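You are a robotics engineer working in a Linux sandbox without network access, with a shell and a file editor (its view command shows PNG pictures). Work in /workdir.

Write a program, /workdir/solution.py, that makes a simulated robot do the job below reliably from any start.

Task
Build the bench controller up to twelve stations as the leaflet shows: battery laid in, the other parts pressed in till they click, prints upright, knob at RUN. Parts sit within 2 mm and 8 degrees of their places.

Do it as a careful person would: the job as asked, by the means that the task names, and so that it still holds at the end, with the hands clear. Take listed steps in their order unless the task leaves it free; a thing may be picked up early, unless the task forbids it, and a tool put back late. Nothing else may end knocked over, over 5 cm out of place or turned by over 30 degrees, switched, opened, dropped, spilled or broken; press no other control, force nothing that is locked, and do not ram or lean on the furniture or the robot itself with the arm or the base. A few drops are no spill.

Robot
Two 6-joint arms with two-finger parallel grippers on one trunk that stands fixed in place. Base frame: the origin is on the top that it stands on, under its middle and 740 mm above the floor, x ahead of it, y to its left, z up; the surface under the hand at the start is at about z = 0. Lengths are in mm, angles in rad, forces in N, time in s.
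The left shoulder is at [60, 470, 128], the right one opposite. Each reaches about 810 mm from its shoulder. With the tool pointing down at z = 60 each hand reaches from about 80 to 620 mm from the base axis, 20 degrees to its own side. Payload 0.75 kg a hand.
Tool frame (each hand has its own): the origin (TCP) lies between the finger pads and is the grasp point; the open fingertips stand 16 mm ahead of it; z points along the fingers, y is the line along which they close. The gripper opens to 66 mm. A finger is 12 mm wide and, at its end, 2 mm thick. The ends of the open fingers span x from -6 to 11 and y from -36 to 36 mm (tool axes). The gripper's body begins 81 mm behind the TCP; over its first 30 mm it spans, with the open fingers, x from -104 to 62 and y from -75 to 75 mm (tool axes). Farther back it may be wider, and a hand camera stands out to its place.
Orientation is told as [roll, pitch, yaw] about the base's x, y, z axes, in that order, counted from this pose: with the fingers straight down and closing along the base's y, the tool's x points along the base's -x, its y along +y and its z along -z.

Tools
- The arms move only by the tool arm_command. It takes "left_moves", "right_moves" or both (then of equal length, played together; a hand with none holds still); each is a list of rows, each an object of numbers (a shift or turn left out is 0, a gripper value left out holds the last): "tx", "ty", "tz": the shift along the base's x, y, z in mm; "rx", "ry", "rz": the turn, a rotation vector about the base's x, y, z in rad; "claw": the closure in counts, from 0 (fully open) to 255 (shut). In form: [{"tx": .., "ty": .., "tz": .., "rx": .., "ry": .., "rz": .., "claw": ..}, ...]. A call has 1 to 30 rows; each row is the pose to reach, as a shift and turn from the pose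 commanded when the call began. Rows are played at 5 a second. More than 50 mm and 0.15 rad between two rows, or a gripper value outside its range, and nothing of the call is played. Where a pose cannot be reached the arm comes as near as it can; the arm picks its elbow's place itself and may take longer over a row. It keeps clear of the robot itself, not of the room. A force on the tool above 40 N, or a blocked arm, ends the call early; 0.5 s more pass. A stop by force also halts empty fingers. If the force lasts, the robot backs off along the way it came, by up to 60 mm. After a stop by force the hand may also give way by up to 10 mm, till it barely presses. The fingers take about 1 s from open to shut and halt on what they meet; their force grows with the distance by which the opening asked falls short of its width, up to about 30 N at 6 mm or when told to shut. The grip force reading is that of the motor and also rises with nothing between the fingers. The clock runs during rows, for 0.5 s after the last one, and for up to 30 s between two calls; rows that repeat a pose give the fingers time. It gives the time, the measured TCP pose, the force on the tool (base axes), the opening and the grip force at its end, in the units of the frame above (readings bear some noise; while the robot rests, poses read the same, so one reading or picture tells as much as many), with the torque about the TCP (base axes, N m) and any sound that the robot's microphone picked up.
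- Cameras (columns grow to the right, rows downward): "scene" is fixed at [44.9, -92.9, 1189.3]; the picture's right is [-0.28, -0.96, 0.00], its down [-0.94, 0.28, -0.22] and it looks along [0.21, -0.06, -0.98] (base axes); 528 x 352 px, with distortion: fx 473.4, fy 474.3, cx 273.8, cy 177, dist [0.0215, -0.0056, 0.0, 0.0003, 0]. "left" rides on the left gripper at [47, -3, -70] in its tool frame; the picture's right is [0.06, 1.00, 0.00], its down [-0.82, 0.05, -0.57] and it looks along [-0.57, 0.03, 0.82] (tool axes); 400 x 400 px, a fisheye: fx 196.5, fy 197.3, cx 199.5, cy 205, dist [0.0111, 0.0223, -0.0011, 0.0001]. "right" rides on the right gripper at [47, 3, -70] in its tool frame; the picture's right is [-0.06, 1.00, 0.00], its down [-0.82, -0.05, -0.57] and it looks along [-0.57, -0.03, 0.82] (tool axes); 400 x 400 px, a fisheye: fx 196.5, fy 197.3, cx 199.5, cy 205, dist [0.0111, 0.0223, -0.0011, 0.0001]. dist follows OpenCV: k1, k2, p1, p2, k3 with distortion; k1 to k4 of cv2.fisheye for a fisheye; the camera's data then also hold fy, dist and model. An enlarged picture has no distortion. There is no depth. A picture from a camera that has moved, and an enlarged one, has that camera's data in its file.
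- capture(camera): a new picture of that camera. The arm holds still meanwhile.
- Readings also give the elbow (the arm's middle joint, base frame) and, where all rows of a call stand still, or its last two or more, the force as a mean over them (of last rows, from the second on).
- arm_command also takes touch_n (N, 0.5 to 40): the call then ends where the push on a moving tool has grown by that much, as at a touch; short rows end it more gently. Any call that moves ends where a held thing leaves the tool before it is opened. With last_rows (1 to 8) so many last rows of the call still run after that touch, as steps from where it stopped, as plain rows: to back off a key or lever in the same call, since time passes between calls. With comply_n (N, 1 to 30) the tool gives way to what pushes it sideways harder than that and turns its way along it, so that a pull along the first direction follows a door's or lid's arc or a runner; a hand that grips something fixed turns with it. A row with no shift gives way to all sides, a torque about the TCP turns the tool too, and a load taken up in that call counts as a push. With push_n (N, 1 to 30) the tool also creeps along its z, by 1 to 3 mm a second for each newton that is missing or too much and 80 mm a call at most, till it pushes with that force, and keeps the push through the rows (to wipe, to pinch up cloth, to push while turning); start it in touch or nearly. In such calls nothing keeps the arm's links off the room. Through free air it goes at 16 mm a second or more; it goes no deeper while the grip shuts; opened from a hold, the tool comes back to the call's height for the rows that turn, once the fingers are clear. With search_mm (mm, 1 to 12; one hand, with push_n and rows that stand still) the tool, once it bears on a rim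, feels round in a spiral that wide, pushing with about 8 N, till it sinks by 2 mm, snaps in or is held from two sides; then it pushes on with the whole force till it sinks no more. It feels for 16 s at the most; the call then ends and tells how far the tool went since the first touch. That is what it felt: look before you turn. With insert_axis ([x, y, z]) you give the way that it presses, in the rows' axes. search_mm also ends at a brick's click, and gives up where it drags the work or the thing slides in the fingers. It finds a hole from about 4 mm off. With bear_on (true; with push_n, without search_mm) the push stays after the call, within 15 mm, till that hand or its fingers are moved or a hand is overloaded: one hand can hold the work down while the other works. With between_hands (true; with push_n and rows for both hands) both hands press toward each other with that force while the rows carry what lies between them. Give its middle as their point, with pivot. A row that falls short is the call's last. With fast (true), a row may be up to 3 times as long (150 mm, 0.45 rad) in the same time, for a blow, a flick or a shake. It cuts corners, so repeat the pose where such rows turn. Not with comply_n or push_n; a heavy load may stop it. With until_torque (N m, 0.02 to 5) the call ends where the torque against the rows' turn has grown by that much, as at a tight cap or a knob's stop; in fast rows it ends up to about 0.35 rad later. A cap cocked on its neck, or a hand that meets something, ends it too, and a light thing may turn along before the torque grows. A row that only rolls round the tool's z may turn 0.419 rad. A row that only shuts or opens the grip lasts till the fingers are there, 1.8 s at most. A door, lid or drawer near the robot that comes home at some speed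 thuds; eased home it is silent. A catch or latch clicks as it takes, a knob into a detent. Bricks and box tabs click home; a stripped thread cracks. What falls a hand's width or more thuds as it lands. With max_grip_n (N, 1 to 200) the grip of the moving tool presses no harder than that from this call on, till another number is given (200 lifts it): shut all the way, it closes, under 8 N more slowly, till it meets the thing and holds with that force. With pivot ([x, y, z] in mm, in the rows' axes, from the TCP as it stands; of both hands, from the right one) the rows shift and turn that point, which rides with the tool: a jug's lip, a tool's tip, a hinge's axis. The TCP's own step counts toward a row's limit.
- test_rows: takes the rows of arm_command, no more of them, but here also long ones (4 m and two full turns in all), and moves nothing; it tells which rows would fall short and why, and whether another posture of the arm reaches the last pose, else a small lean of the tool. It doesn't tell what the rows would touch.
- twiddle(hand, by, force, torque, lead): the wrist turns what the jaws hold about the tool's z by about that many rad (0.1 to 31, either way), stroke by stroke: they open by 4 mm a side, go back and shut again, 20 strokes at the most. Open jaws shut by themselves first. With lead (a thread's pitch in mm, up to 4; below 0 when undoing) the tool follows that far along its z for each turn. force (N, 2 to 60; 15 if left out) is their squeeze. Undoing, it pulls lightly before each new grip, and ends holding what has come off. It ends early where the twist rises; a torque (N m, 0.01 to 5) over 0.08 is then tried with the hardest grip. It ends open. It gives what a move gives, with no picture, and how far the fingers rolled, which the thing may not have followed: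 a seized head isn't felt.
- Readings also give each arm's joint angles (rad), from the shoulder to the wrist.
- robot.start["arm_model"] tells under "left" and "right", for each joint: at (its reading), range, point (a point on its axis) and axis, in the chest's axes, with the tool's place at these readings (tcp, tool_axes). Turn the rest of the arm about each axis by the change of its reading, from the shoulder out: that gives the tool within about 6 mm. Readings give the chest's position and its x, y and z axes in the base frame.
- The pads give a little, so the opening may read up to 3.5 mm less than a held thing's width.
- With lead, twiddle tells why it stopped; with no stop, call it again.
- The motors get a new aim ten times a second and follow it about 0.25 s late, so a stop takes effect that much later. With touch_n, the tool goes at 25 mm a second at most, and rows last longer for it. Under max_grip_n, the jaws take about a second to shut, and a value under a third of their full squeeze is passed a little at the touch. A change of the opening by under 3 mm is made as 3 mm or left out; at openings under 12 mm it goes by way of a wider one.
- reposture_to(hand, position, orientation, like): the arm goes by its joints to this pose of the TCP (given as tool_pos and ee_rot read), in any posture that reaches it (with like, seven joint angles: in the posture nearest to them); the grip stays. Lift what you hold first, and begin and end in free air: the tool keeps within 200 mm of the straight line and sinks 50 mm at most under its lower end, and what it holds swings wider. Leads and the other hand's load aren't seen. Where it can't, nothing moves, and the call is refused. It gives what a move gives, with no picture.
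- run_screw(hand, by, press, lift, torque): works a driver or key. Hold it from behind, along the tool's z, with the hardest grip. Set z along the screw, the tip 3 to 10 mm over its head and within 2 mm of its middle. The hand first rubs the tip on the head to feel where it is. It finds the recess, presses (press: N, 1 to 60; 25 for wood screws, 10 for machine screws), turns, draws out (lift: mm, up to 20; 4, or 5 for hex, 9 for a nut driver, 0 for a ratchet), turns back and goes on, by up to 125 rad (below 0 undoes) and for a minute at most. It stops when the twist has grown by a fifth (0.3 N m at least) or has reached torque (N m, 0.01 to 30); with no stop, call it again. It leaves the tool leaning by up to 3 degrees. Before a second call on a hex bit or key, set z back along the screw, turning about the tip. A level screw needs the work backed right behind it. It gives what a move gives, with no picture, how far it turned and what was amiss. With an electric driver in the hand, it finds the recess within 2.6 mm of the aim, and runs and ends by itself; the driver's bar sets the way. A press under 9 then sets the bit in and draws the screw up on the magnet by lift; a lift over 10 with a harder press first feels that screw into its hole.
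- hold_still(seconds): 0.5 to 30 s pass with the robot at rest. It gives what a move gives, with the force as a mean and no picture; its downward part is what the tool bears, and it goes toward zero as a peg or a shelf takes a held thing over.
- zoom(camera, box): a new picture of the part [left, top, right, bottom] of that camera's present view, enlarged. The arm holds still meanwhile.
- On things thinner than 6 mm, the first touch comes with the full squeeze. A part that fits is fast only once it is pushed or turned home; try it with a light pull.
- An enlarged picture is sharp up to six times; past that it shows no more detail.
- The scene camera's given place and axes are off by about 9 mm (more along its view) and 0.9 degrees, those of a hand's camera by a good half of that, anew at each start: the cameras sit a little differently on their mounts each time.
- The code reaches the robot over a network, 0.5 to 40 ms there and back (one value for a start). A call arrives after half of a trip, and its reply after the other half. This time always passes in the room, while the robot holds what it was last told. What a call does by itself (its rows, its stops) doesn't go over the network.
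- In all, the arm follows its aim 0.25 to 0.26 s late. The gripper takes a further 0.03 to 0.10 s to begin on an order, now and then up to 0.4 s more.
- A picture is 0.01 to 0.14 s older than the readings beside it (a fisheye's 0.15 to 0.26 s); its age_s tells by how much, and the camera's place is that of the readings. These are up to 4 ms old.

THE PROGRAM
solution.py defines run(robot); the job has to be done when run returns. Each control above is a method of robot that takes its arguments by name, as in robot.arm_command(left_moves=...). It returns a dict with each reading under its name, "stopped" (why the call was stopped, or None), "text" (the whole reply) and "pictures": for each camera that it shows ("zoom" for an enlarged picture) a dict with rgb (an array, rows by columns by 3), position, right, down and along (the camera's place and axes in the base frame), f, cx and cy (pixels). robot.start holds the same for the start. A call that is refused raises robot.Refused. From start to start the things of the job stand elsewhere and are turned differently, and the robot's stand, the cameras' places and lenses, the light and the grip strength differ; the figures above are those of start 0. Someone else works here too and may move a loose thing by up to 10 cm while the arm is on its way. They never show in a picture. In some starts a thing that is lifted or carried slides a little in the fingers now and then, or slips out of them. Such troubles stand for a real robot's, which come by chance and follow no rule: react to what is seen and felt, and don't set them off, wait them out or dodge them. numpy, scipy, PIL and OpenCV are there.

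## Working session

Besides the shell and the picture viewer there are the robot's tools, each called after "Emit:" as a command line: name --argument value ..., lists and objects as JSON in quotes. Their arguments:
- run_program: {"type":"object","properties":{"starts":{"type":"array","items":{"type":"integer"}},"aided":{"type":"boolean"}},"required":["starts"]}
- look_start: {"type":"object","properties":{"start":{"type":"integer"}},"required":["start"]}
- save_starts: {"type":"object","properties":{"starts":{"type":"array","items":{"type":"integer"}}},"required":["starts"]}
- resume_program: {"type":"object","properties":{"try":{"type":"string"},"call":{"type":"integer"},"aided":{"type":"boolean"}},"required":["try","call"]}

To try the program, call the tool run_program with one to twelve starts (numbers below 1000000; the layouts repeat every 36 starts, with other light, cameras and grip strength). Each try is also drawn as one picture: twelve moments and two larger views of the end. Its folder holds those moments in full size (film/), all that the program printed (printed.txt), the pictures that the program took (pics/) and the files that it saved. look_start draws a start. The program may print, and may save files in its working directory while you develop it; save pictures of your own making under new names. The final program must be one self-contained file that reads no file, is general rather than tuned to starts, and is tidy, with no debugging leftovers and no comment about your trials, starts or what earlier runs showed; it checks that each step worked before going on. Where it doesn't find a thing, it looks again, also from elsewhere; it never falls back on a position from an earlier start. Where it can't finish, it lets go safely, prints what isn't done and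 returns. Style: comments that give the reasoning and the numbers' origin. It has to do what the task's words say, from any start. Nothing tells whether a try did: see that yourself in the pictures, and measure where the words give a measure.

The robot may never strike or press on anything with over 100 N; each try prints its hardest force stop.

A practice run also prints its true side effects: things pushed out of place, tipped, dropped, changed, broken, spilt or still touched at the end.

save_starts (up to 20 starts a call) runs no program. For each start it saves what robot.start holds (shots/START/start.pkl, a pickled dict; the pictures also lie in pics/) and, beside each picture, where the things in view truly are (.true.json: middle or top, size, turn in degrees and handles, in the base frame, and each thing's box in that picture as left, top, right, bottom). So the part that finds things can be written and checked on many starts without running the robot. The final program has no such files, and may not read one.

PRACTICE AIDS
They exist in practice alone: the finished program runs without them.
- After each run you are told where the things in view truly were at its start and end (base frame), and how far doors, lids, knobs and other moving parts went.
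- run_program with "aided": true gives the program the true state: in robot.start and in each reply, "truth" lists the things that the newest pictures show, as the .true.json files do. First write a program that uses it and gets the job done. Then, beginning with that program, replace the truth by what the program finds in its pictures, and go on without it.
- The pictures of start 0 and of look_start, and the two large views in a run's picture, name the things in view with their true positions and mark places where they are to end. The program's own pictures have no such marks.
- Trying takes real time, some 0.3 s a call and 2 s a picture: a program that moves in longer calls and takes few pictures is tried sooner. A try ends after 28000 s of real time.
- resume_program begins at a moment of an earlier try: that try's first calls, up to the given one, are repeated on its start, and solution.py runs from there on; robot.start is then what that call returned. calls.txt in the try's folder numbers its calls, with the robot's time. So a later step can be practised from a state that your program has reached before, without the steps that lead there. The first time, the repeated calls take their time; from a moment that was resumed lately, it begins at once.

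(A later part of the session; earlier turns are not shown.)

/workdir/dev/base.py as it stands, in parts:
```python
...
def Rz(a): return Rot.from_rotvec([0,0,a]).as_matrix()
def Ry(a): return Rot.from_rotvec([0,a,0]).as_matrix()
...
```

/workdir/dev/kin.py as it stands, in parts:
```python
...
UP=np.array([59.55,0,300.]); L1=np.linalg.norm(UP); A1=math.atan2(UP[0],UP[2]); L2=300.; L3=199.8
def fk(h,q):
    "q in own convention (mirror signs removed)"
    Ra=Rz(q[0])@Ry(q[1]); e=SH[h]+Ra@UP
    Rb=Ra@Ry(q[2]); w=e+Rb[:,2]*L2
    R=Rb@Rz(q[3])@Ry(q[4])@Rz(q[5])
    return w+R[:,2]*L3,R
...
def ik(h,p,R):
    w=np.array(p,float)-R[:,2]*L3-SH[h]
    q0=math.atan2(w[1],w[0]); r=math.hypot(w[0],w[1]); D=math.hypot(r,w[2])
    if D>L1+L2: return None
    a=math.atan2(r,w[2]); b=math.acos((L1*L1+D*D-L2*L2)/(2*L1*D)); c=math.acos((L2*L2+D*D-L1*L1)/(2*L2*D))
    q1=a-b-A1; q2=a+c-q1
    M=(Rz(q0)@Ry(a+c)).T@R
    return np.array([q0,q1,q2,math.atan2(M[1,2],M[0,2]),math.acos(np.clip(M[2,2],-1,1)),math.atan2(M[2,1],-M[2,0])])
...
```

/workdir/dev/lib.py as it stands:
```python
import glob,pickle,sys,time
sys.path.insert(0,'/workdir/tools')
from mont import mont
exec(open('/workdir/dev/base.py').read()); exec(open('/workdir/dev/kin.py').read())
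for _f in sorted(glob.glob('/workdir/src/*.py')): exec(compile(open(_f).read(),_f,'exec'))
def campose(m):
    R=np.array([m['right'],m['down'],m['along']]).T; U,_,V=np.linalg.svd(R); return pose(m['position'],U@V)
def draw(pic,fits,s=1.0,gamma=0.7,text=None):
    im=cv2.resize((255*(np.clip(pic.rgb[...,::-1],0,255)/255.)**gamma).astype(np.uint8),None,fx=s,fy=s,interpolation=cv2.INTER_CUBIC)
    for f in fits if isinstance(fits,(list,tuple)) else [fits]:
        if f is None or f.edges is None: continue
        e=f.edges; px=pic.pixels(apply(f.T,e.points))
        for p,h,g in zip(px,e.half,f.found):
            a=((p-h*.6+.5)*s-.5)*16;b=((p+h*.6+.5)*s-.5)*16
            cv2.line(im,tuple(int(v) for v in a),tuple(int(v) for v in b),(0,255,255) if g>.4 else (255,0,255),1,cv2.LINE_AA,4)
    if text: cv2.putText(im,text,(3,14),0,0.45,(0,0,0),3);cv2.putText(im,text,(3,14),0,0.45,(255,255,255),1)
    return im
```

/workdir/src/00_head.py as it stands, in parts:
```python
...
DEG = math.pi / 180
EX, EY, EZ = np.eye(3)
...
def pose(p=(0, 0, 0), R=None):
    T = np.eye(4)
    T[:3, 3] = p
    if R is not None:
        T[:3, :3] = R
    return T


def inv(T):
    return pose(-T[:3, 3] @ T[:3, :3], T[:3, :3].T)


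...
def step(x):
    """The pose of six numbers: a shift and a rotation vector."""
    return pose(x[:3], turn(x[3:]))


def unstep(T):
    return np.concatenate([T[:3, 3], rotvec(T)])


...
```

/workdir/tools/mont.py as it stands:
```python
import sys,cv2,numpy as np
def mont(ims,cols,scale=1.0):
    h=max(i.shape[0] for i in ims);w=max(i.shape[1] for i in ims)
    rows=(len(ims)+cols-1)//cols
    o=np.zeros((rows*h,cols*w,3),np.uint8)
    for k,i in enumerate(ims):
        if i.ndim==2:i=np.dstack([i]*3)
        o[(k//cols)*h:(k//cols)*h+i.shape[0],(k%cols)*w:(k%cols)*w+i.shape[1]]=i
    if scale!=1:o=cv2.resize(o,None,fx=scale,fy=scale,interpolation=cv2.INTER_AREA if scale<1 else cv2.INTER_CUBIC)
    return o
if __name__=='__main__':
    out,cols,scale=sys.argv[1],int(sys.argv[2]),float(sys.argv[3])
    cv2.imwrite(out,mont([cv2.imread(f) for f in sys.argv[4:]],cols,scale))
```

```bash
cd /workdir; cat > dev/cal2.py <<'E'
exec(open('dev/lib.py').read())
D=pickle.load(open('tmp/cal.pkl','rb'))
def grav(h,q):
    Ra=Rz(q[0])@Ry(q[1]); e=Ra@UP; Rb=Ra@Ry(q[2]); w=e+Rb[:,2]*L2; Rc=Rb@Rz(q[3]); R=Rc@Ry(q[4])@Rz(q[5])
    ms=[(.8,e*.65),(.75,e+Rb[:,2]*190),(.8,w+R@[-10,0,85])]
    ax=[EZ,Ra[:,1],Ra[:,1],Rb[:,2],Rc[:,1],R[:,2]];pt=[0*e,0*e,e,w,w,w];fr=[0,0,1,2,2,2]
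    return np.array([sum(np.cross(c-o,-EZ*m*9.81e-3)@a for m,c in ms[k:]) for a,o,k in zip(ax,pt,fr)])
np.set_printoptions(precision=1)
import sys
S={'off':[.05]*6+[0]*18,'flex':[.05]*6+[.03]*6+[0]*12,'play':[.05]*6+[.03]*6+[.02]*6+[0]*6,'gain':[.05]*6+[.03]*6+[.02]*6+[.03]*6}
for name,sg in S.items():
  print(name)
  for (run,h),rows in D.items():
    rows=[r for r in rows if r['sup']>.75 and r['n']>250]
    for r in rows:
        T=r['Tc']@pose([0,0,-16]);r['qq']=ik(h,T[:3,3],T[:3,:3]);r['g']=grav(h,r['qq'])
    H0=unstep(rows[0]['Tc']@rows[0]['seen']);sg=np.array(sg)
    def res(x,raw=False):
        H=pose([H0[0]+x[0],H0[1]+x[1],x[9]],Rz(H0[5]+x[2]*.01));p=x[10:]*sg;o=[]
        for r in rows:
            q=r['qq'];q=q+p[:6]+p[6:12]*r['g']+p[12:18]*np.tanh(r['g']/.03)+p[18:24]*(q-[0,0,1.2,0,1.5,0])
            T=pose(*fk(h,q))@pose([4,0,16])@step(x[3:9]*[1,1,1,.005,.005,.005]);o.append(unstep(inv(T)@H@inv(r['seen']))*[1,1,1,300,300,300])
        return np.array(o) if raw else np.r_[np.ravel(o),x[3:9]/[3,3,3,1,1,1],x[9]/2,x[10:]]
    x=least_squares(res,np.zeros(34),loss='soft_l1',max_nfev=12).x;o=res(x,1);p=(x[10:]*sg*1e3).reshape(4,6)
    print(run[9:],h[0],len(rows),o.std(0)*[1,1,1,3.3,3.3,3.3],'H',H0[:2]+x[:2],round((H0[5]+x[2]*.01)/DEG+90,1),x[9].round(1),'tool',x[3:6],*[a.round().astype(int) for a in p if a.any()])
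E
python3 dev/cal2.py
```

```text
off
3 l 22 [0.3 0.3 0.3 1.  1.2 2. ] H [301.1  99.6] 0.0 0.3 tool [-0.9  0.1 -0.1] [  0   1   1   0  19 -10]
3 r 23 [0.5 0.6 0.6 2.4 1.9 2. ] H [301.7  99.3] -0.5 -0.7 tool [-1.   0.2 -0.1] [ 0 -4  1 -6 22 40]
5 l 18 [0.4 0.5 0.5 1.8 1.4 2.8] H [364.6  54. ] 0.5 -0.5 tool [-1.   0.1 -0. ] [  0   6  -2  36 -27  37]
5 r 21 [0.5 0.7 0.8 2.3 3.5 2.7] H [361.8  45.5] -0.4 1.1 tool [-0.8  0.1 -0.4] [  0   5   4 -33  -8  32]
8 l 19 [0.3 0.3 0.4 1.7 1.3 1.7] H [349.2 -54.5] -0.4 -0.2 tool [-0.8  0.2 -0.2] [  0   2  -5 -26  12  30]
8 r 23 [0.3 0.3 0.3 1.4 1.5 1.9] H [359.6 -52.1] -0.4 0.1 tool [-0.6  0.   0. ] [  0  -1   1 -18 -15  35]
12 l 21 [0.3 0.4 0.6 1.7 1.9 2.1] H [344.5  43.6] -0.5 0.1 tool [-2.3  0.5  3.5] [  0   4 -13 -38  39 -14]
12 r 20 [1.1 1.2 1.  1.5 2.6 2.2] H [341.3  50.9] 1.9 0.5 tool [-2.9  0.3  0. ] [ 50 -18  34 -66 -28  24]
flex
3 l 22 [0.3 0.3 0.3 1.  1.1 2. ] H [301.2  99.3] 0.0 0.2 tool [-0.8  0.  -0.3] [  0   4   9   0  19 -10] [ 0  0 -2 -1  1  2]
3 r 23 [0.5 0.6 0.6 2.3 1.8 1.9] H [301.7  99.2] -0.5 -0.9 tool [-1.1  0.2  0.4] [ 0 -8 -3 -6 22 40] [  0   0   1   5   4 -15]
5 l 18 [0.4 0.5 0.4 1.7 1.3 2.8] H [364.4  54.4] 0.5 -0.3 tool [-1.1  0.2  0.3] [  0   2   1  36 -27  37] [ 0  0 -1  7  1  1]
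5 r 21 [0.6 0.8 0.8 2.8 3.7 2.9] H [354.3  49.8] 0.8 0.1 tool [-0.4  0.1  0.1] [ 13  -3   0 -32 -13  25] [ 0  1  3  4  4 -1]
8 l 19 [0.3 0.3 0.4 1.7 1.3 1.7] H [349.1 -54.4] -0.4 -0.1 tool [-0.7  0.2 -0.3] [  0   0 -11 -26  12  31] [ 0  0  2  1 -4  2]
8 r 23 [0.3 0.3 0.3 1.3 1.5 1.9] H [359.5 -52.3] -0.4 -0.0 tool [-0.7  0.   0.3] [  0  -3  -1 -18 -15  35] [ 0  0  1  2  5 -2]
12 l 21 [0.3 0.4 0.6 1.6 1.9 2.1] H [344.3  43.9] -0.5 0.5 tool [-2.3  0.5  3.2] [  0   0  -6 -38  38 -13] [ 0  0 -1 -2 -2  1]
12 r 20 [0.5 0.5 0.6 1.4 2.6 1.8] H [350.2  52.1] 1.1 -0.3 tool [-3.6  0.1 -2.1] [ 36   6   7 -66 -23  23] [ 0  0 -1  5  6 -8]
play
3 l 22 [0.3 0.3 0.3 1.  1.1 2. ] H [301.2  99.3] 0.0 0.1 tool [-0.9  0.1 -0.2] [  0   3   8   0  19 -10] [ 0  0 -3 -6  1  0] [0 0 1 1 0 0]
3 r 23 [0.5 0.6 0.6 2.3 1.7 1.9] H [301.7  99.2] -0.5 -0.8 tool [-1.1  0.2  0.4] [ 0 -7 -2 -6 22 40] [ 0  0  1  4  6 -1] [ 0 -1  0  0  0 -2]
5 l 18 [0.4 0.4 0.4 1.8 1.3 2.8] H [364.4  54.3] 0.5 -0.3 tool [-1.1  0.2  0.3] [  0   2   1  36 -27  37] [ 0  0 -1  8  4  0] [0 0 0 0 0 0]
5 r 21 [0.6 0.8 0.8 2.9 3.8 2.4] H [354.3  49.8] 0.8 0.0 tool [-0.4  0.1  0.1] [ 13  -3   1 -32 -14  24] [0 1 2 2 1 0] [ 0  0  0  1  1 -4]
8 l 19 [0.3 0.3 0.4 1.6 1.3 1.7] H [349.1 -54.4] -0.4 -0.1 tool [-0.7  0.2 -0.2] [  0   0  -9 -26  12  31] [ 0  0  2  0 -7  0] [ 0  0 -1  0  0  0]
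8 r 23 [0.3 0.3 0.3 1.2 1.5 1.9] H [359.5 -52.3] -0.4 -0.1 tool [-0.7 -0.   0.3] [  0  -3  -1 -18 -15  35] [0 0 1 0 4 0] [ 0  0  0  0  0 -1]
12 l 21 [0.3 0.4 0.6 1.7 1.9 2.1] H [344.3  43.9] -0.5 0.4 tool [-2.3  0.5  3.2] [  0   0  -6 -38  38 -13] [ 0  0 -1 -4  4  0] [ 0  0 -1  0 -1  0]
12 r 20 [0.5 0.4 0.6 1.4 2.5 1.8] H [350.2  52.1] 1.2 -0.5 tool [-3.5  0.1 -2. ] [ 36   5   5 -66 -24  23] [ 0  0 -1 14 -3  0] [ 0  1  1 -2  1 -1]
gain
3 l 22 [0.3 0.3 0.3 1.  1.1 1.5] H [302.6  99.8] 0.2 0.0 tool [-0.9  0.  -0.5] [  0   3   9   0  18 -10] [ 0  0 -3 -8  1 -1] [0 0 1 1 0 1] [-3 -2  0 -1  0 -1]
3 r 23 [0.4 0.6 0.5 2.3 1.7 1.9] H [304.2  98.8] -0.8 -1.0 tool [-1.1  0.2 -0. ] [  0 -19  12  -6  22  40] [ 0  3 -4  9  7 -1] [ 0 -3  2  0  0 -1] [ -3 -14   2   3   0   0]
5 l 18 [0.4 0.4 0.4 1.6 1.3 2.3] H [363.9  53.8] 0.4 -0.7 tool [-0.9  0.2 -0.2] [ -4   4   4  36 -28  38] [ 0  0 -1 -4 -4  0] [ 0  1  1 -1 -1  0] [ -3  -2  -4 -11  -6  -1]
5 r 21 [0.6 0.8 0.8 3.  3.7 2.2] H [354.3  49.8] 0.8 0.0 tool [-0.4  0.1  0.1] [  9  -2   1 -32 -15  24] [0 0 3 3 1 0] [ 0  0  0  1  1 -3] [ 4 -1 -2  5  0 -1]
8 l 19 [0.3 0.3 0.4 1.6 1.3 1.6] H [353.3 -52. ] 0.1 -0.0 tool [-0.7  0.2 -0.3] [  8  -1  -7 -26  12  31] [ 0  0  1 -1 -9  0] [ 0  0 -1  0  0  1] [ 0 -2 -1 -1 -2  0]
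8 r 23 [0.3 0.3 0.3 1.2 1.5 1.7] H [359.6 -52.3] -0.4 -0.1 tool [-0.7 -0.   0.2] [  0  -8   3 -18 -16  35] [0 1 0 0 5 0] [ 0 -1  1  0  0  0] [ 0 -6  0  0  0  0]
12 l 21 [0.3 0.4 0.6 1.6 1.9 1.8] H [344.3  43.1] -0.6 -0.1 tool [-2.3  0.5  2.4] [ -5   0  -4 -38  34 -13] [ 0  1 -1 -9  5  0] [ 0  0 -1  0 -1  1] [-4 -5 -2 -5  2 -1]
12 r 20 [0.5 0.4 0.6 1.5 2.4 1.8] H [350.2  51.4] 1.1 -0.3 tool [-3.4  0.1 -1.8] [ 35   3   7 -66 -24  23] [ 0  0  0  4 -8  0] [ 0  0  1 -2  1 -1] [ 1 -1 -3 -8 -3  0]
```

```bash
cd /workdir && ls -la . src dev tools tmp runs && wc -l src/* dev/* && cat src/00_head.py src/10_shapes.py src/20_housing.py
```

```text
.:
total 72
drwxr-xr-x 10 agent agent  4096 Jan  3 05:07 .
drwxr-xr-x 22 root  root   4096 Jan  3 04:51 ..
drwxr-xr-x  2 agent agent  4096 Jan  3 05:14 dev
drwxr-xr-x  2 agent agent  4096 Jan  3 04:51 pics
drwxr-xr-x 12 agent agent  4096 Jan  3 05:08 runs
drwxr-xr-x 20 agent agent  4096 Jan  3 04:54 shots
-rw-r--r--  1 agent agent 25836 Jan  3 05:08 solution.py
drwxr-xr-x  2 agent agent  4096 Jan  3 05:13 src
drwxr-xr-x  3 agent agent  4096 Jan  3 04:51 start0
drwxr-xr-x  2 agent agent  4096 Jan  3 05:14 tmp
drwxr-xr-x  2 agent agent  4096 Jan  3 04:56 tools

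dev:
total 68
drwxr-xr-x  2 agent agent 4096 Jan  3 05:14 .
drwxr-xr-x 10 agent agent 4096 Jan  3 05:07 ..
-rw-r--r--  1 agent agent 2709 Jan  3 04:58 base.py
-rw-r--r--  1 agent agent 1472 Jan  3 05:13 cal1.py
-rw-r--r--  1 agent agent 1688 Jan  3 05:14 cal2.py
-rw-r--r--  1 agent agent 1082 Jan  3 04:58 e1.py
-rw-r--r--  1 agent agent  830 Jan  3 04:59 e2.py
-rw-r--r--  1 agent agent 1626 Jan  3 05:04 e3.py
-rw-r--r--  1 agent agent 2327 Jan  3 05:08 e4.py
-rw-r--r--  1 agent agent 2114 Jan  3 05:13 fingfit.py
-rw-r--r--  1 agent agent 2527 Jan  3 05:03 fitrect.py
-rw-r--r--  1 agent agent 1418 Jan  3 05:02 hf.py
-rw-r--r--  1 agent agent 1246 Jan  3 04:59 kin.py
-rw-r--r--  1 agent agent 1089 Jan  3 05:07 lib.py
-rw-r--r--  1 agent agent 1438 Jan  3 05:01 mos.py
-rw-r--r--  1 agent agent 3318 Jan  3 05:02 sfm.py
-rw-r--r--  1 agent agent 1467 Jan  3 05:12 t.py

runs:
total 48
drwxr-xr-x 12 agent agent 4096 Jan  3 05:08 .
drwxr-xr-x 10 agent agent 4096 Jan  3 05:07 ..
drwxr-xr-x  3 agent agent 4096 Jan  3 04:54 002_start1
drwxr-xr-x  4 agent agent 4096 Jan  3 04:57 003_start0
drwxr-xr-x  4 agent agent 4096 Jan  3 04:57 004_start2
drwxr-xr-x  4 agent agent 4096 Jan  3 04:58 005_start0
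drwxr-xr-x  4 agent agent 4096 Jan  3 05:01 006_start36
drwxr-xr-x  4 agent agent 4096 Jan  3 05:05 007_start36
drwxr-xr-x  4 agent agent 4096 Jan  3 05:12 008_start12
drwxr-xr-x  4 agent agent 4096 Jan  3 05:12 008_start3
drwxr-xr-x  4 agent agent 4096 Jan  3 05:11 008_start5
drwxr-xr-x  4 agent agent 4096 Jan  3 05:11 008_start8

src:
total 40
drwxr-xr-x  2 agent agent 4096 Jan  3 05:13 .
drwxr-xr-x 10 agent agent 4096 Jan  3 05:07 ..
-rw-r--r--  1 agent agent 2091 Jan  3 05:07 00_head.py
-rw-r--r--  1 agent agent 5408 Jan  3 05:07 10_shapes.py
-rw-r--r--  1 agent agent 2886 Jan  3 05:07 20_housing.py
-rw-r--r--  1 agent agent 6879 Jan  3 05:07 30_vision.py
-rw-r--r--  1 agent agent 2290 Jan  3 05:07 32_findhousing.py
-rw-r--r--  1 agent agent 1662 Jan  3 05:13 40_gripper.py

tmp:
total 121852
drwxr-xr-x  2 agent agent     4096 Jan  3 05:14 .
drwxr-xr-x 10 agent agent     4096 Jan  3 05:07 ..
-rw-r--r--  1 agent agent   248498 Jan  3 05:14 cal.pkl
-rw-r--r--  1 agent agent      956 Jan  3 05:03 cams.pkl
-rw-r--r--  1 agent agent   841170 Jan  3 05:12 m.png
-rw-r--r--  1 agent agent  2682906 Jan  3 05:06 m2.png
-rw-r--r--  1 agent agent 92665721 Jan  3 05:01 mos.pkl
-rw-r--r--  1 agent agent  5494378 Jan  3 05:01 mos0.png
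-rw-r--r--  1 agent agent  5433696 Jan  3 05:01 mos1.png
-rw-r--r--  1 agent agent  5844353 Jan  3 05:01 mos2.png
-rw-r--r--  1 agent agent  5816868 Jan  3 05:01 mos3.png
-rw-r--r--  1 agent agent  5489558 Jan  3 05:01 mos4.png
-rw-r--r--  1 agent agent   220053 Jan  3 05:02 sfm.pkl

tools:
total 12
drwxr-xr-x  2 agent agent 4096 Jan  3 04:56 .
drwxr-xr-x 10 agent agent 4096 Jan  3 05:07 ..
-rw-r--r--  1 agent agent  648 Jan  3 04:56 mont.py
   76 src/00_head.py
  110 src/10_shapes.py
   49 src/20_housing.py
  133 src/30_vision.py
   37 src/32_findhousing.py
   31 src/40_gripper.py
   52 dev/base.py
   25 dev/cal1.py
   25 dev/cal2.py
   24 dev/e1.py
   19 dev/e2.py
   34 dev/e3.py
   43 dev/e4.py
   34 dev/fingfit.py
   41 dev/fitrect.py
   20 dev/hf.py
   24 dev/kin.py
   17 dev/lib.py
   25 dev/mos.py
   48 dev/sfm.py
   28 dev/t.py
  895 total
"""Builds the twelve-station bench controller with two soft arms and their hand cameras."""
import itertools
import math

import cv2
import numpy as np
from scipy import ndimage
from scipy.optimize import least_squares

# ---------------------------------------------------------------------------------------------
# Geometry. Poses are 4 x 4 matrices; lengths are in mm and angles in rad.
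# ---------------------------------------------------------------------------------------------

DEG = math.pi / 180
EX, EY, EZ = np.eye(3)


def turn(vector):
    """The rotation matrix of a rotation vector."""
    return cv2.Rodrigues(np.asarray(vector, float))[0]


def rotvec(R):
    """The rotation vector of a rotation matrix."""
    v = np.array([R[2, 1] - R[1, 2], R[0, 2] - R[2, 0], R[1, 0] - R[0, 1]]) / 2
    sine, cosine = np.linalg.norm(v), (R[0, 0] + R[1, 1] + R[2, 2] - 1) / 2
    if sine < 1e-4:
        return v if cosine > 0 else cv2.Rodrigues(np.array(R[:3, :3]))[0].ravel()
    return v * math.atan2(sine, cosine) / sine


def pose(p=(0, 0, 0), R=None):
    T = np.eye(4)
    T[:3, 3] = p
    if R is not None:
        T[:3, :3] = R
    return T


def inv(T):
    return pose(-T[:3, 3] @ T[:3, :3], T[:3, :3].T)


def apply(T, points):
    return np.asarray(points) @ T[:3, :3].T + T[:3, 3]


def step(x):
    """The pose of six numbers: a shift and a rotation vector."""
    return pose(x[:3], turn(x[3:]))


def unstep(T):
    return np.concatenate([T[:3, 3], rotvec(T)])


def raised(T, height):
    return pose(EZ * height) @ T


def unit(v):
    v = np.asarray(v, float)
    return v / np.maximum(np.linalg.norm(v, axis=-1, keepdims=True), 1e-12)


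def stiffness(sigmas, frame=np.eye(4)):
    """Weights (6 x 6) that hold a body to a pose with these spreads, given in another frame.

    frame is the body's pose in that other frame; the spreads are three shifts and three turns
    about its origin.
    """
    R, p = frame[:3, :3], frame[:3, 3]
    carry = np.block([[R, np.cross(p, R.T).T], [np.zeros((3, 3)), R]])
    return carry / np.asarray(sigmas, float)[:, None]


# ---------------------------------------------------------------------------------------------
# Shapes: convex solids with flat prints on them, and the edges that a camera sees of them.
# ---------------------------------------------------------------------------------------------

def rect(x, y, width, depth):
    return np.array([[-1, -1], [1, -1], [1, 1], [-1, 1]]) * [width / 2, depth / 2] + [x, y]


def circle(x, y, diameter, sides=24):
    a = np.arange(sides) * 2 * math.pi / sides
    return np.c_[np.cos(a), np.sin(a)] * diameter / 2 + [x, y]


def keyed(width, depth, cut):
    """A rectangle with its back right corner cut off, as the plug-in parts are keyed."""
    x, y = width / 2, depth / 2
    return np.array([[-x, -y], [x, -y], [x, y - cut], [x - cut, y], [-x, y]])


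def level(outline, z):
    return np.c_[outline, np.full(len(outline), float(z))]


def face_normal(corners):
    return unit(np.cross(corners, np.roll(corners, -1, 0)).sum(0))


class Solid:
    """A convex body between two anticlockwise rings of corners; rounding is its edges' radius."""

    def __init__(self, low, high, colour=None, rounding=0.0):
        n = len(low)
        self.colour, self.rounding = colour, rounding
        self.corners = np.vstack([low, high])
        self.faces = [np.array([low[i], low[(i + 1) % n], high[(i + 1) % n], high[i]])
                      for i in range(n)] + [low[::-1], high]
        self.normals = np.array([face_normal(f) for f in self.faces])
        self.offsets = (self.corners @ self.normals.T).max(0)
        self.edges = []
        for i in range(n):
            j, side = (i + 1) % n, self.normals[i]
            self.edges += [(low[i], low[j], side, self.normals[n]),
                           (high[i], high[j], side, self.normals[n + 1]),
                           (low[i], high[i], side, self.normals[i - 1])]

    def hides(self, points, eye, grow=-0.15):
        """Which points it hides from the eye, when grown by that much on all sides."""
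        outside = points @ self.normals.T - (self.offsets + grow)
        rate = (eye - points) @ self.normals.T
        cross = -outside / np.where(np.abs(rate) < 1e-9, 1e-9, rate)
        enter = np.where(rate < 0, cross, 0).max(1, initial=0)
        leave = np.where(rate >= 0, cross, 1).min(1, initial=1)
        return enter < leave


def prism(outline, z0, z1, colour=None, rounding=0.0):
    return Solid(level(outline, z0), level(outline, z1), colour, rounding)


class Print:
    """A flat patch, anticlockwise from outside. contrast: its colour less that around it."""

    def __init__(self, corners, contrast, colour=None, tag=None):
        self.corners, self.contrast, self.colour, self.tag = corners, unit(contrast), colour, tag
        self.normal = face_normal(corners)


class Shape:
    """Solids and prints, with their edges cut into pieces about `spacing` long."""

    def __init__(self, solids, prints=(), spacing=2.5, screens=()):
        self.solids, self.prints, self.screens = list(solids), list(prints), list(screens)
        self.corners = np.vstack([s.corners for s in self.solids])
        self.middle = (self.corners.min(0) + self.corners.max(0)) / 2
        self.radius = np.linalg.norm(self.corners - self.middle, axis=1).max()
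        lines = [(a, b, n1, n2, s.rounding, np.zeros(3), '')
                 for s in self.solids for a, b, n1, n2 in s.edges]
        lines += [(a, b, p.normal, p.normal, 0.0, p.contrast, p.tag or '')
                  for p in self.prints for a, b in zip(p.corners, np.roll(p.corners, -1, 0))]
        pieces = []
        for a, b, n1, n2, rounding, contrast, tag in lines:
            along, length = unit(b - a), np.linalg.norm(b - a)
            straight = max(0.85 * length - 2 * rounding, 0.5 * length)  # corners blur
            count = max(1, round(straight / spacing))
            axis = (a + b) / 2 - rounding * (n1 + n2) / (1 + n1 @ n2)
            pieces += [(axis + along * straight * ((k + 0.5) / count - 0.5), along,
                        straight / count, n1, n2, rounding, contrast, tag) for k in range(count)]
        (self.axis, self.along, self.length, self.n1, self.n2, self.rounding, self.contrast,
         self.tag) = map(np.array, zip(*pieces))
        self.printed = self.contrast.any(1)
        # The facets of a round side meet at under 25 degrees and show only as its outline.
        self.sharp = self.printed | ((self.n1 * self.n2).sum(1) < math.cos(25 * DEG))

    def edges_from(self, eye):
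        """The edge pieces that show: their numbers, middles, outward normals, and if outline."""
        ray = unit(eye - self.axis)
        f1, f2 = (ray * self.n1).sum(1), (ray * self.n2).sum(1)
        outline = (f1 > 0) != (f2 > 0)
        # A crease of a face seen nearly edge-on would be mixed up with the outline beside it.
        k = np.flatnonzero(outline | (self.sharp & (np.minimum(f1, f2) > 0.12)))
        outline, mean = outline[k], unit(self.n1[k] + self.n2[k])
        out = unit(np.cross(self.along[k], ray[k]))
        out[outline & ((out * mean).sum(1) < 0)] *= -1
        points = self.axis[k] + self.rounding[k, None] * np.where(outline[:, None], out, mean)
        shown = np.ones(len(k), bool)
        for solid in self.screens or (self.solids if len(self.solids) > 1 else []):
            shown &= ~solid.hides(points, eye)
        return k[shown], points[shown], out[shown], outline[shown]


# ---------------------------------------------------------------------------------------------
# The housing, measured by triangulation with the hand cameras. Its frame: the origin on the
# bench under its middle, x to the right as its prints read, y to the back, z up.
# ---------------------------------------------------------------------------------------------

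LIGHTER, DARKER = np.ones(3), -np.ones(3)
HOUSING_SIZE = (294, 226)
RIM_Z, PANEL_Z = 85.0, 78.2
SOCKET_DEPTH, SOCKET_MARGIN = 6.0, 7.2  # a socket is 3 mm of wall and 0.6 mm of play wider a side


def socket_prints(name, x, y, floor, size, contrast, pins):
    """A socket's rim, and its gold contacts, which show only while it is empty."""
    rim = rect(x, y, size[0] + SOCKET_MARGIN, size[1] + SOCKET_MARGIN)
    return [Print(level(rim, floor + SOCKET_DEPTH), contrast)] + [
        Print(level(rect(x + side * pin, y, 2.4, 8.2), floor + 0.2), (1, 0.8, 0.1), tag=name)
        for pin in pins for side in (-1, 1)]


def housing_shape():
    prints = [Print(level(outline, PANEL_Z), contrast) for outline, contrast in
              [(rect(34, 57.5, 208, 93), LIGHTER), (rect(-18, 80.9, 64, 34), DARKER),
               (rect(-18, 80.9, 57, 28.2), LIGHTER), (rect(-18, 45.9, 96, 22.1), DARKER)]
              + [(circle(-54.5 + 24.3 * i, 46, 16.1, 16), LIGHTER) for i in range(4)]
              + [(circle(x, y, 2.6, 4), DARKER) for x, y in circle(88, 58, 46.3, 8)]]
    prints.append(Print(level(rect(49, -36, 179.2, 51.2), 52), LIGHTER))  # the six bays as one
    for i in range(6):
        x = -26 + 30 * i
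        prints += socket_prints(f'bay {i + 1}', x, -36, 46, (22, 44), LIGHTER, (2.06, 6.17))[1:]
        prints += socket_prints(f'terminal {i + 1}', x, -83, 58, (20, 16), (-0.5, 1, 0), (3.68,))
    prints += socket_prints('fuse', -56, -36, 46, (16, 30), (-0.5, 0, 1), (3,))
    prints += socket_prints('common terminal', -56, -83, 58, (20, 16), LIGHTER, (3.68,))
    prints += socket_prints('sensor link', -110, 3, 68, (22, 16), (1, 0.3, 0), (4,))
    prints += socket_prints('battery', -110, 66.5, 68, (26, 48), LIGHTER, ())
    for i, y in enumerate((-44, -86)):
        prints += [Print(level(circle(-110, y, 27.2), 73), LIGHTER),
                   Print(level(circle(-110, y, 19.3), 71.8), DARKER, tag=f'cap {i + 1}')]
    walls = [rect(0, -110.5, 294, 5), rect(0, 111.5, 294, 3), rect(-145.5, 0, 3, 226),
             rect(145, 0, 4, 226), rect(34, 5, 224, 3), rect(-76.2, -52, 3, 116)]
    screens = [prism(w, 0, RIM_Z - 0.5) for w in walls] + [
        prism(rect(34, 58, 216, 100), 0, 78), prism(rect(-110, 0, 68, 220), 0, 68),
        prism(rect(34, -83, 210, 23), 0, 58)]
    return Shape([prism(rect(0, 0, *HOUSING_SIZE), 12, RIM_Z + 0.4, rounding=1.2)], prints, 6, screens)


HOUSING = housing_shape()
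HOUSING_OUTLINE = Shape(HOUSING.solids, HOUSING.prints[:4], 6)  # nothing that repeats
```

```bash
cd /workdir && cat src/30_vision.py src/32_findhousing.py src/40_gripper.py
```

```text
# ---------------------------------------------------------------------------------------------
# Measuring a shape's pose in a picture by its edges.
# ---------------------------------------------------------------------------------------------

class Picture:
    """An enlarged picture, which is free of distortion; camera is its pose in the base frame."""

    def __init__(self, data, camera):
        self.rgb = data['rgb'].astype(np.float32)
        self.f, self.centre = data['f'], np.array([data['cx'], data['cy']])
        self.size = np.array(self.rgb.shape[1::-1])
        self.camera = camera

    def project(self, points):
        """Pixels of points that are given in the camera's frame."""
        return points[..., :2] / np.maximum(points[..., 2:], 1e-3) * self.f + self.centre

    def pixels(self, points):
        """Pixels of points that are given in the base frame."""
        return self.project(apply(inv(self.camera), points))

    def holds(self, pixels, margin=2):
        return ((pixels >= margin) & (pixels <= self.size - 1 - margin)).all(-1)

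    def on_level(self, pixels, z):
        """Where the rays through these pixels meet the height z."""
        flat = (np.asarray(pixels) - self.centre) / self.f
        rays = np.concatenate([flat, np.ones_like(flat[..., :1])], -1) @ self.camera[:3, :3].T
        eye = self.camera[:3, 3]
        return eye + rays * (z - eye[2]) / np.minimum(rays[..., 2:], -1e-3)


def sample(image, pixels):
    pixels = pixels.astype(np.float32)
    return cv2.remap(image, pixels[..., 0], pixels[..., 1], cv2.INTER_LINEAR,
                     borderMode=cv2.BORDER_REPLICATE)


class Edges:
    """The edge pieces of a shape at pose T that lie in a picture.

    blockers are (solid, pose) pairs that may stand in the way; prints whose tag is in `covered`
    are left out.
    """

    def __init__(self, picture, shape, T, blockers=(), covered=()):
        seen = inv(picture.camera) @ T
        k, points, out, outline = shape.edges_from(inv(seen)[:3, 3])
        in_camera = apply(seen, points)
        keep = picture.holds(picture.project(in_camera)) & (in_camera[:, 2] > 20)
        if covered:
            keep &= ~np.isin(shape.tag[k], list(covered))
        for solid, place in blockers:
            back = inv(place)
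            keep &= ~solid.hides(apply(back @ T, points), apply(back, picture.camera[:3, 3]), 0.5)
        self.picture, self.shape = picture, shape
        self.index, self.points, self.outline = k[keep], points[keep], outline[keep]
        self.pixels = picture.project(in_camera[keep])
        half = shape.along[self.index] * shape.length[self.index, None] / 2
        self.half = picture.project(apply(seen, self.points + half)) - self.pixels
        self.normal = unit(self.half[:, ::-1] * [1, -1])
        outward = picture.project(apply(seen, self.points + 0.1 * out[keep])) - self.pixels
        self.normal[(self.normal * outward).sum(1) < 0] *= -1

    def candidates(self, reach, most=4):
        """Offsets (px) and strengths (0 to 1) of the clearest steps across each piece."""
        across = np.arange(-math.ceil(reach) - 3, math.ceil(reach) + 4)
        line = self.pixels[:, None] + across[:, None] * self.normal[:, None]
        profile = np.mean([sample(self.picture.rgb, line + t * self.half[:, None])
                           for t in np.linspace(-0.86, 0.86, 7)], 0)
        fall = -ndimage.gaussian_filter1d(profile, 1.0, axis=1, order=1, mode='nearest')
        contrast = self.shape.contrast[self.index]
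        slope = np.where(contrast.any(1)[:, None], (fall * contrast[:, None]).sum(2),
                         np.linalg.norm(fall, axis=2))
        a, b, c = slope[:, 1:-3], slope[:, 2:-2], slope[:, 3:-1]
        # Grain and soft shadows give slopes of about a grey level a pixel, more where it is bright.
        floor = 1.2 + 0.012 * profile[:, 2:-2].mean(2)
        clear = np.where((b > a) & (b >= c) & (b > 0), b / floor, 0)
        offset = across[2:-2] + 0.5 * (a - c) / np.minimum(a - 2 * b + c, -1e-6)
        best = np.argsort(-clear, 1)[:, :most]
        clear, offset = np.take_along_axis(clear, best, 1), np.take_along_axis(offset, best, 1)
        # Sharpening leaves faint echoes beside a strong step, so each counts against the strongest.
        strength = clear ** 2 / (clear ** 2 + 1 + (0.25 * clear[:, :1]) ** 2)
        return np.where(clear > 0, offset, 0), strength


class Fit:
    """A shape's pose in the base frame as found in one picture.

    support is the share of its edges that were found, count how many were looked for, and
    information the inverse covariance that they give, for a step in the shape's own frame.
    """

    def __init__(self, T, support=0.0, count=0, information=None, edges=None, found=None):
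        self.T, self.support, self.count = T, support, count
        self.information, self.edges, self.found = information, edges, found


def fit_edges(picture, shape, T, hold, reach, blockers=(), covered=(), prior=None):
    """Moves the pose T till the shape's edges lie on the picture's.

    The search begins `reach` pixels to either side and narrows by halves. Each piece is drawn
    to all steps near it by their likelihood, so clutter and missing edges do little harm.
    `hold` (see stiffness) ties the result to `prior`, or to T.
    """
    prior, to_camera = T if prior is None else prior, inv(picture.camera)
    while True:
        edges = Edges(picture, shape, T, blockers, covered)
        if len(edges.index) < 8:
            return Fit(T)
        offset, strength = edges.candidates(reach + 1)
        for spread in np.maximum(reach * np.array([0.6, 0.5, 0.4, 0.3]), 0.6):
            seen = to_camera @ T
            X = apply(seen, edges.points)
            miss = offset - ((picture.project(X) - edges.pixels) * edges.normal).sum(1)[:, None]
            like = strength * np.exp(-0.5 * (miss / spread) ** 2)
            share = like / (like.sum(1, keepdims=True) + 0.15)
            depth = -(edges.normal * X[:, :2]).sum(1) / X[:, 2]
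            push = np.c_[edges.normal, depth] * (picture.f / X[:, 2:]) @ seen[:3, :3]
            # Pieces of one edge err together, so none is trusted to better than a pixel.
            noise = max(spread, 1.0)
            J = np.c_[push, np.cross(edges.points, push)] / noise
            information = (J * share.sum(1)[:, None]).T @ J
            pull = J.T @ (share * miss).sum(1) / noise - hold.T @ hold @ unstep(inv(prior) @ T)
            T = T @ step(np.linalg.solve(information + hold.T @ hold, pull))
        if reach <= 2:
            # The shapes are true to about 0.15 mm.
            slack = np.hypot(0.8, 0.15 * picture.f / X[:, 2:])
            found = (strength * np.exp(-0.5 * (miss / slack) ** 2)).max(1)
            return Fit(T, found.mean(), len(found), information, edges, found)
        reach = max(reach / 2, 2)


def top_view(picture, T, size, scale):
    """The picture laid on the x-y plane of pose T (size in mm, scale in px/mm), and its mask."""
    u, v = np.meshgrid(*[(np.arange(round(s * scale)) + 0.5) / scale - s / 2 for s in size])
    pixels = picture.pixels(apply(T, np.dstack([u, v, 0 * u])))
    return sample(picture.rgb, np.clip(pixels, -9, 9999)), picture.holds(pixels, 0)


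def find_housing(picture, blockers=()):
    """Finds the housing, which faces the robot somewhere in front of it, by its light panel."""
    scale, size, plane = 0.25, np.array([900, 1300]), pose((350, 0, PANEL_Z))
    view, mask = top_view(picture, plane, size, 2 * scale)
    grey = np.where(mask, view.mean(2), picture.rgb.mean()).astype(np.float32)
    grey = cv2.GaussianBlur(cv2.resize(grey, None, fx=0.5, fy=0.5), (0, 0), 1)
    # Greys as against the bench's: the box, the panel, its key bar and its display.
    patches = [(rect(0, 0, 320, 252), 0.8), (rect(0, 0, *HOUSING_SIZE), 0.25),
               (rect(34, 57.5, 208, 93), 0.9), (rect(-18, 46, 96, 22), 0.5), (rect(-18, 81, 64, 34), 0.5)]
    guesses = []
    for yaw in np.arange(-150, -29, 6) * DEG:
        pattern = np.zeros((103, 103), np.float32)
        for outline, value in patches:
            corners = outline @ turn(EZ * yaw)[:2, :2].T * scale + 51
            cv2.fillConvexPoly(pattern, np.round(corners * 8).astype(np.int32), value, shift=3)
        window = (pattern > 0) / np.count_nonzero(pattern)
        pattern[pattern > 0] -= pattern[pattern > 0].mean()
        variance = cv2.filter2D(grey * grey, -1, window) - cv2.filter2D(grey, -1, window) ** 2
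        _, score, _, at = cv2.minMaxLoc(cv2.filter2D(grey, -1, pattern) / np.sqrt(variance + 100))
        shift = (np.array(at) + 0.5) / scale - size / 2
        guesses.append((score, plane @ pose((*shift, -PANEL_Z), turn(EZ * yaw))))
    fits = []
    for _, T in sorted(guesses, key=lambda g: -g[0])[:4]:
        pixel = picture.f / np.linalg.norm(T[:3, 3] - picture.camera[:3, 3])
        hold = stiffness([20, 20, 20, 0.06, 0.06, 0.1])
        rough = fit_edges(picture, HOUSING_OUTLINE, T, hold, max(20 * pixel, 6), blockers)
        fits.append(fit_edges(picture, HOUSING, rough.T, hold, 4, blockers))
    return max(fits, key=lambda fit: fit.support * fit.count)


# ---------------------------------------------------------------------------------------------
# The gripper. Here its frame has the origin midway between the fingertips, 16 mm ahead of the
# TCP, since the fingers toe in and grip with their ends.
# ---------------------------------------------------------------------------------------------

TIP_AHEAD = 16.0
FULL_OPENING = 66.0
DOWN = np.diag([-1.0, 1.0, -1.0])  # the tool's axes at roll, pitch and yaw 0


def finger_solids(opening, length=60.0):
    """The two wedges, as fitted to their outlines in the hand cameras."""
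    def ring(side, back):
        near, far = 5.1 + 0.215 * back, -5.1 - 0.337 * back
        inner, outer = opening / 2 + 0.08 + 0.096 * back, opening / 2 + 1.5 + 0.437 * back
        return level(rect((near + far) / 2, side * (inner + outer) / 2, near - far, outer - inner), -back)
    return [Solid(ring(side, length), ring(side, 0)) for side in (-1, 1)]


def find_fingers(picture, opening):
    """The gripper's pose in a picture whose camera pose is given in the gripper's own frame."""
    shape = Shape(finger_solids(opening, 36), spacing=1.5)
    shape.sharp[:] = False  # black on black: only the outlines show, and not those of the cut ends
    shape.contrast[:] = unit(DARKER)
    shape.tag = np.where(shape.axis[:, 2] < -35, 'cut', '')
    hold = stiffness([4, 4, 4, 0.006, 0.006, 0.006], inv(picture.camera))  # the mount's stated errors
    fits = [fit_edges(picture, shape, pose(shift), hold, 24, covered=['cut'], prior=np.eye(4))
            for shift in [(0, 0, 0), (6, 0, 0), (-6, 0, 0), (0, 6, 0), (0, -6, 0)]]
    return max(fits, key=lambda fit: fit.support)
```

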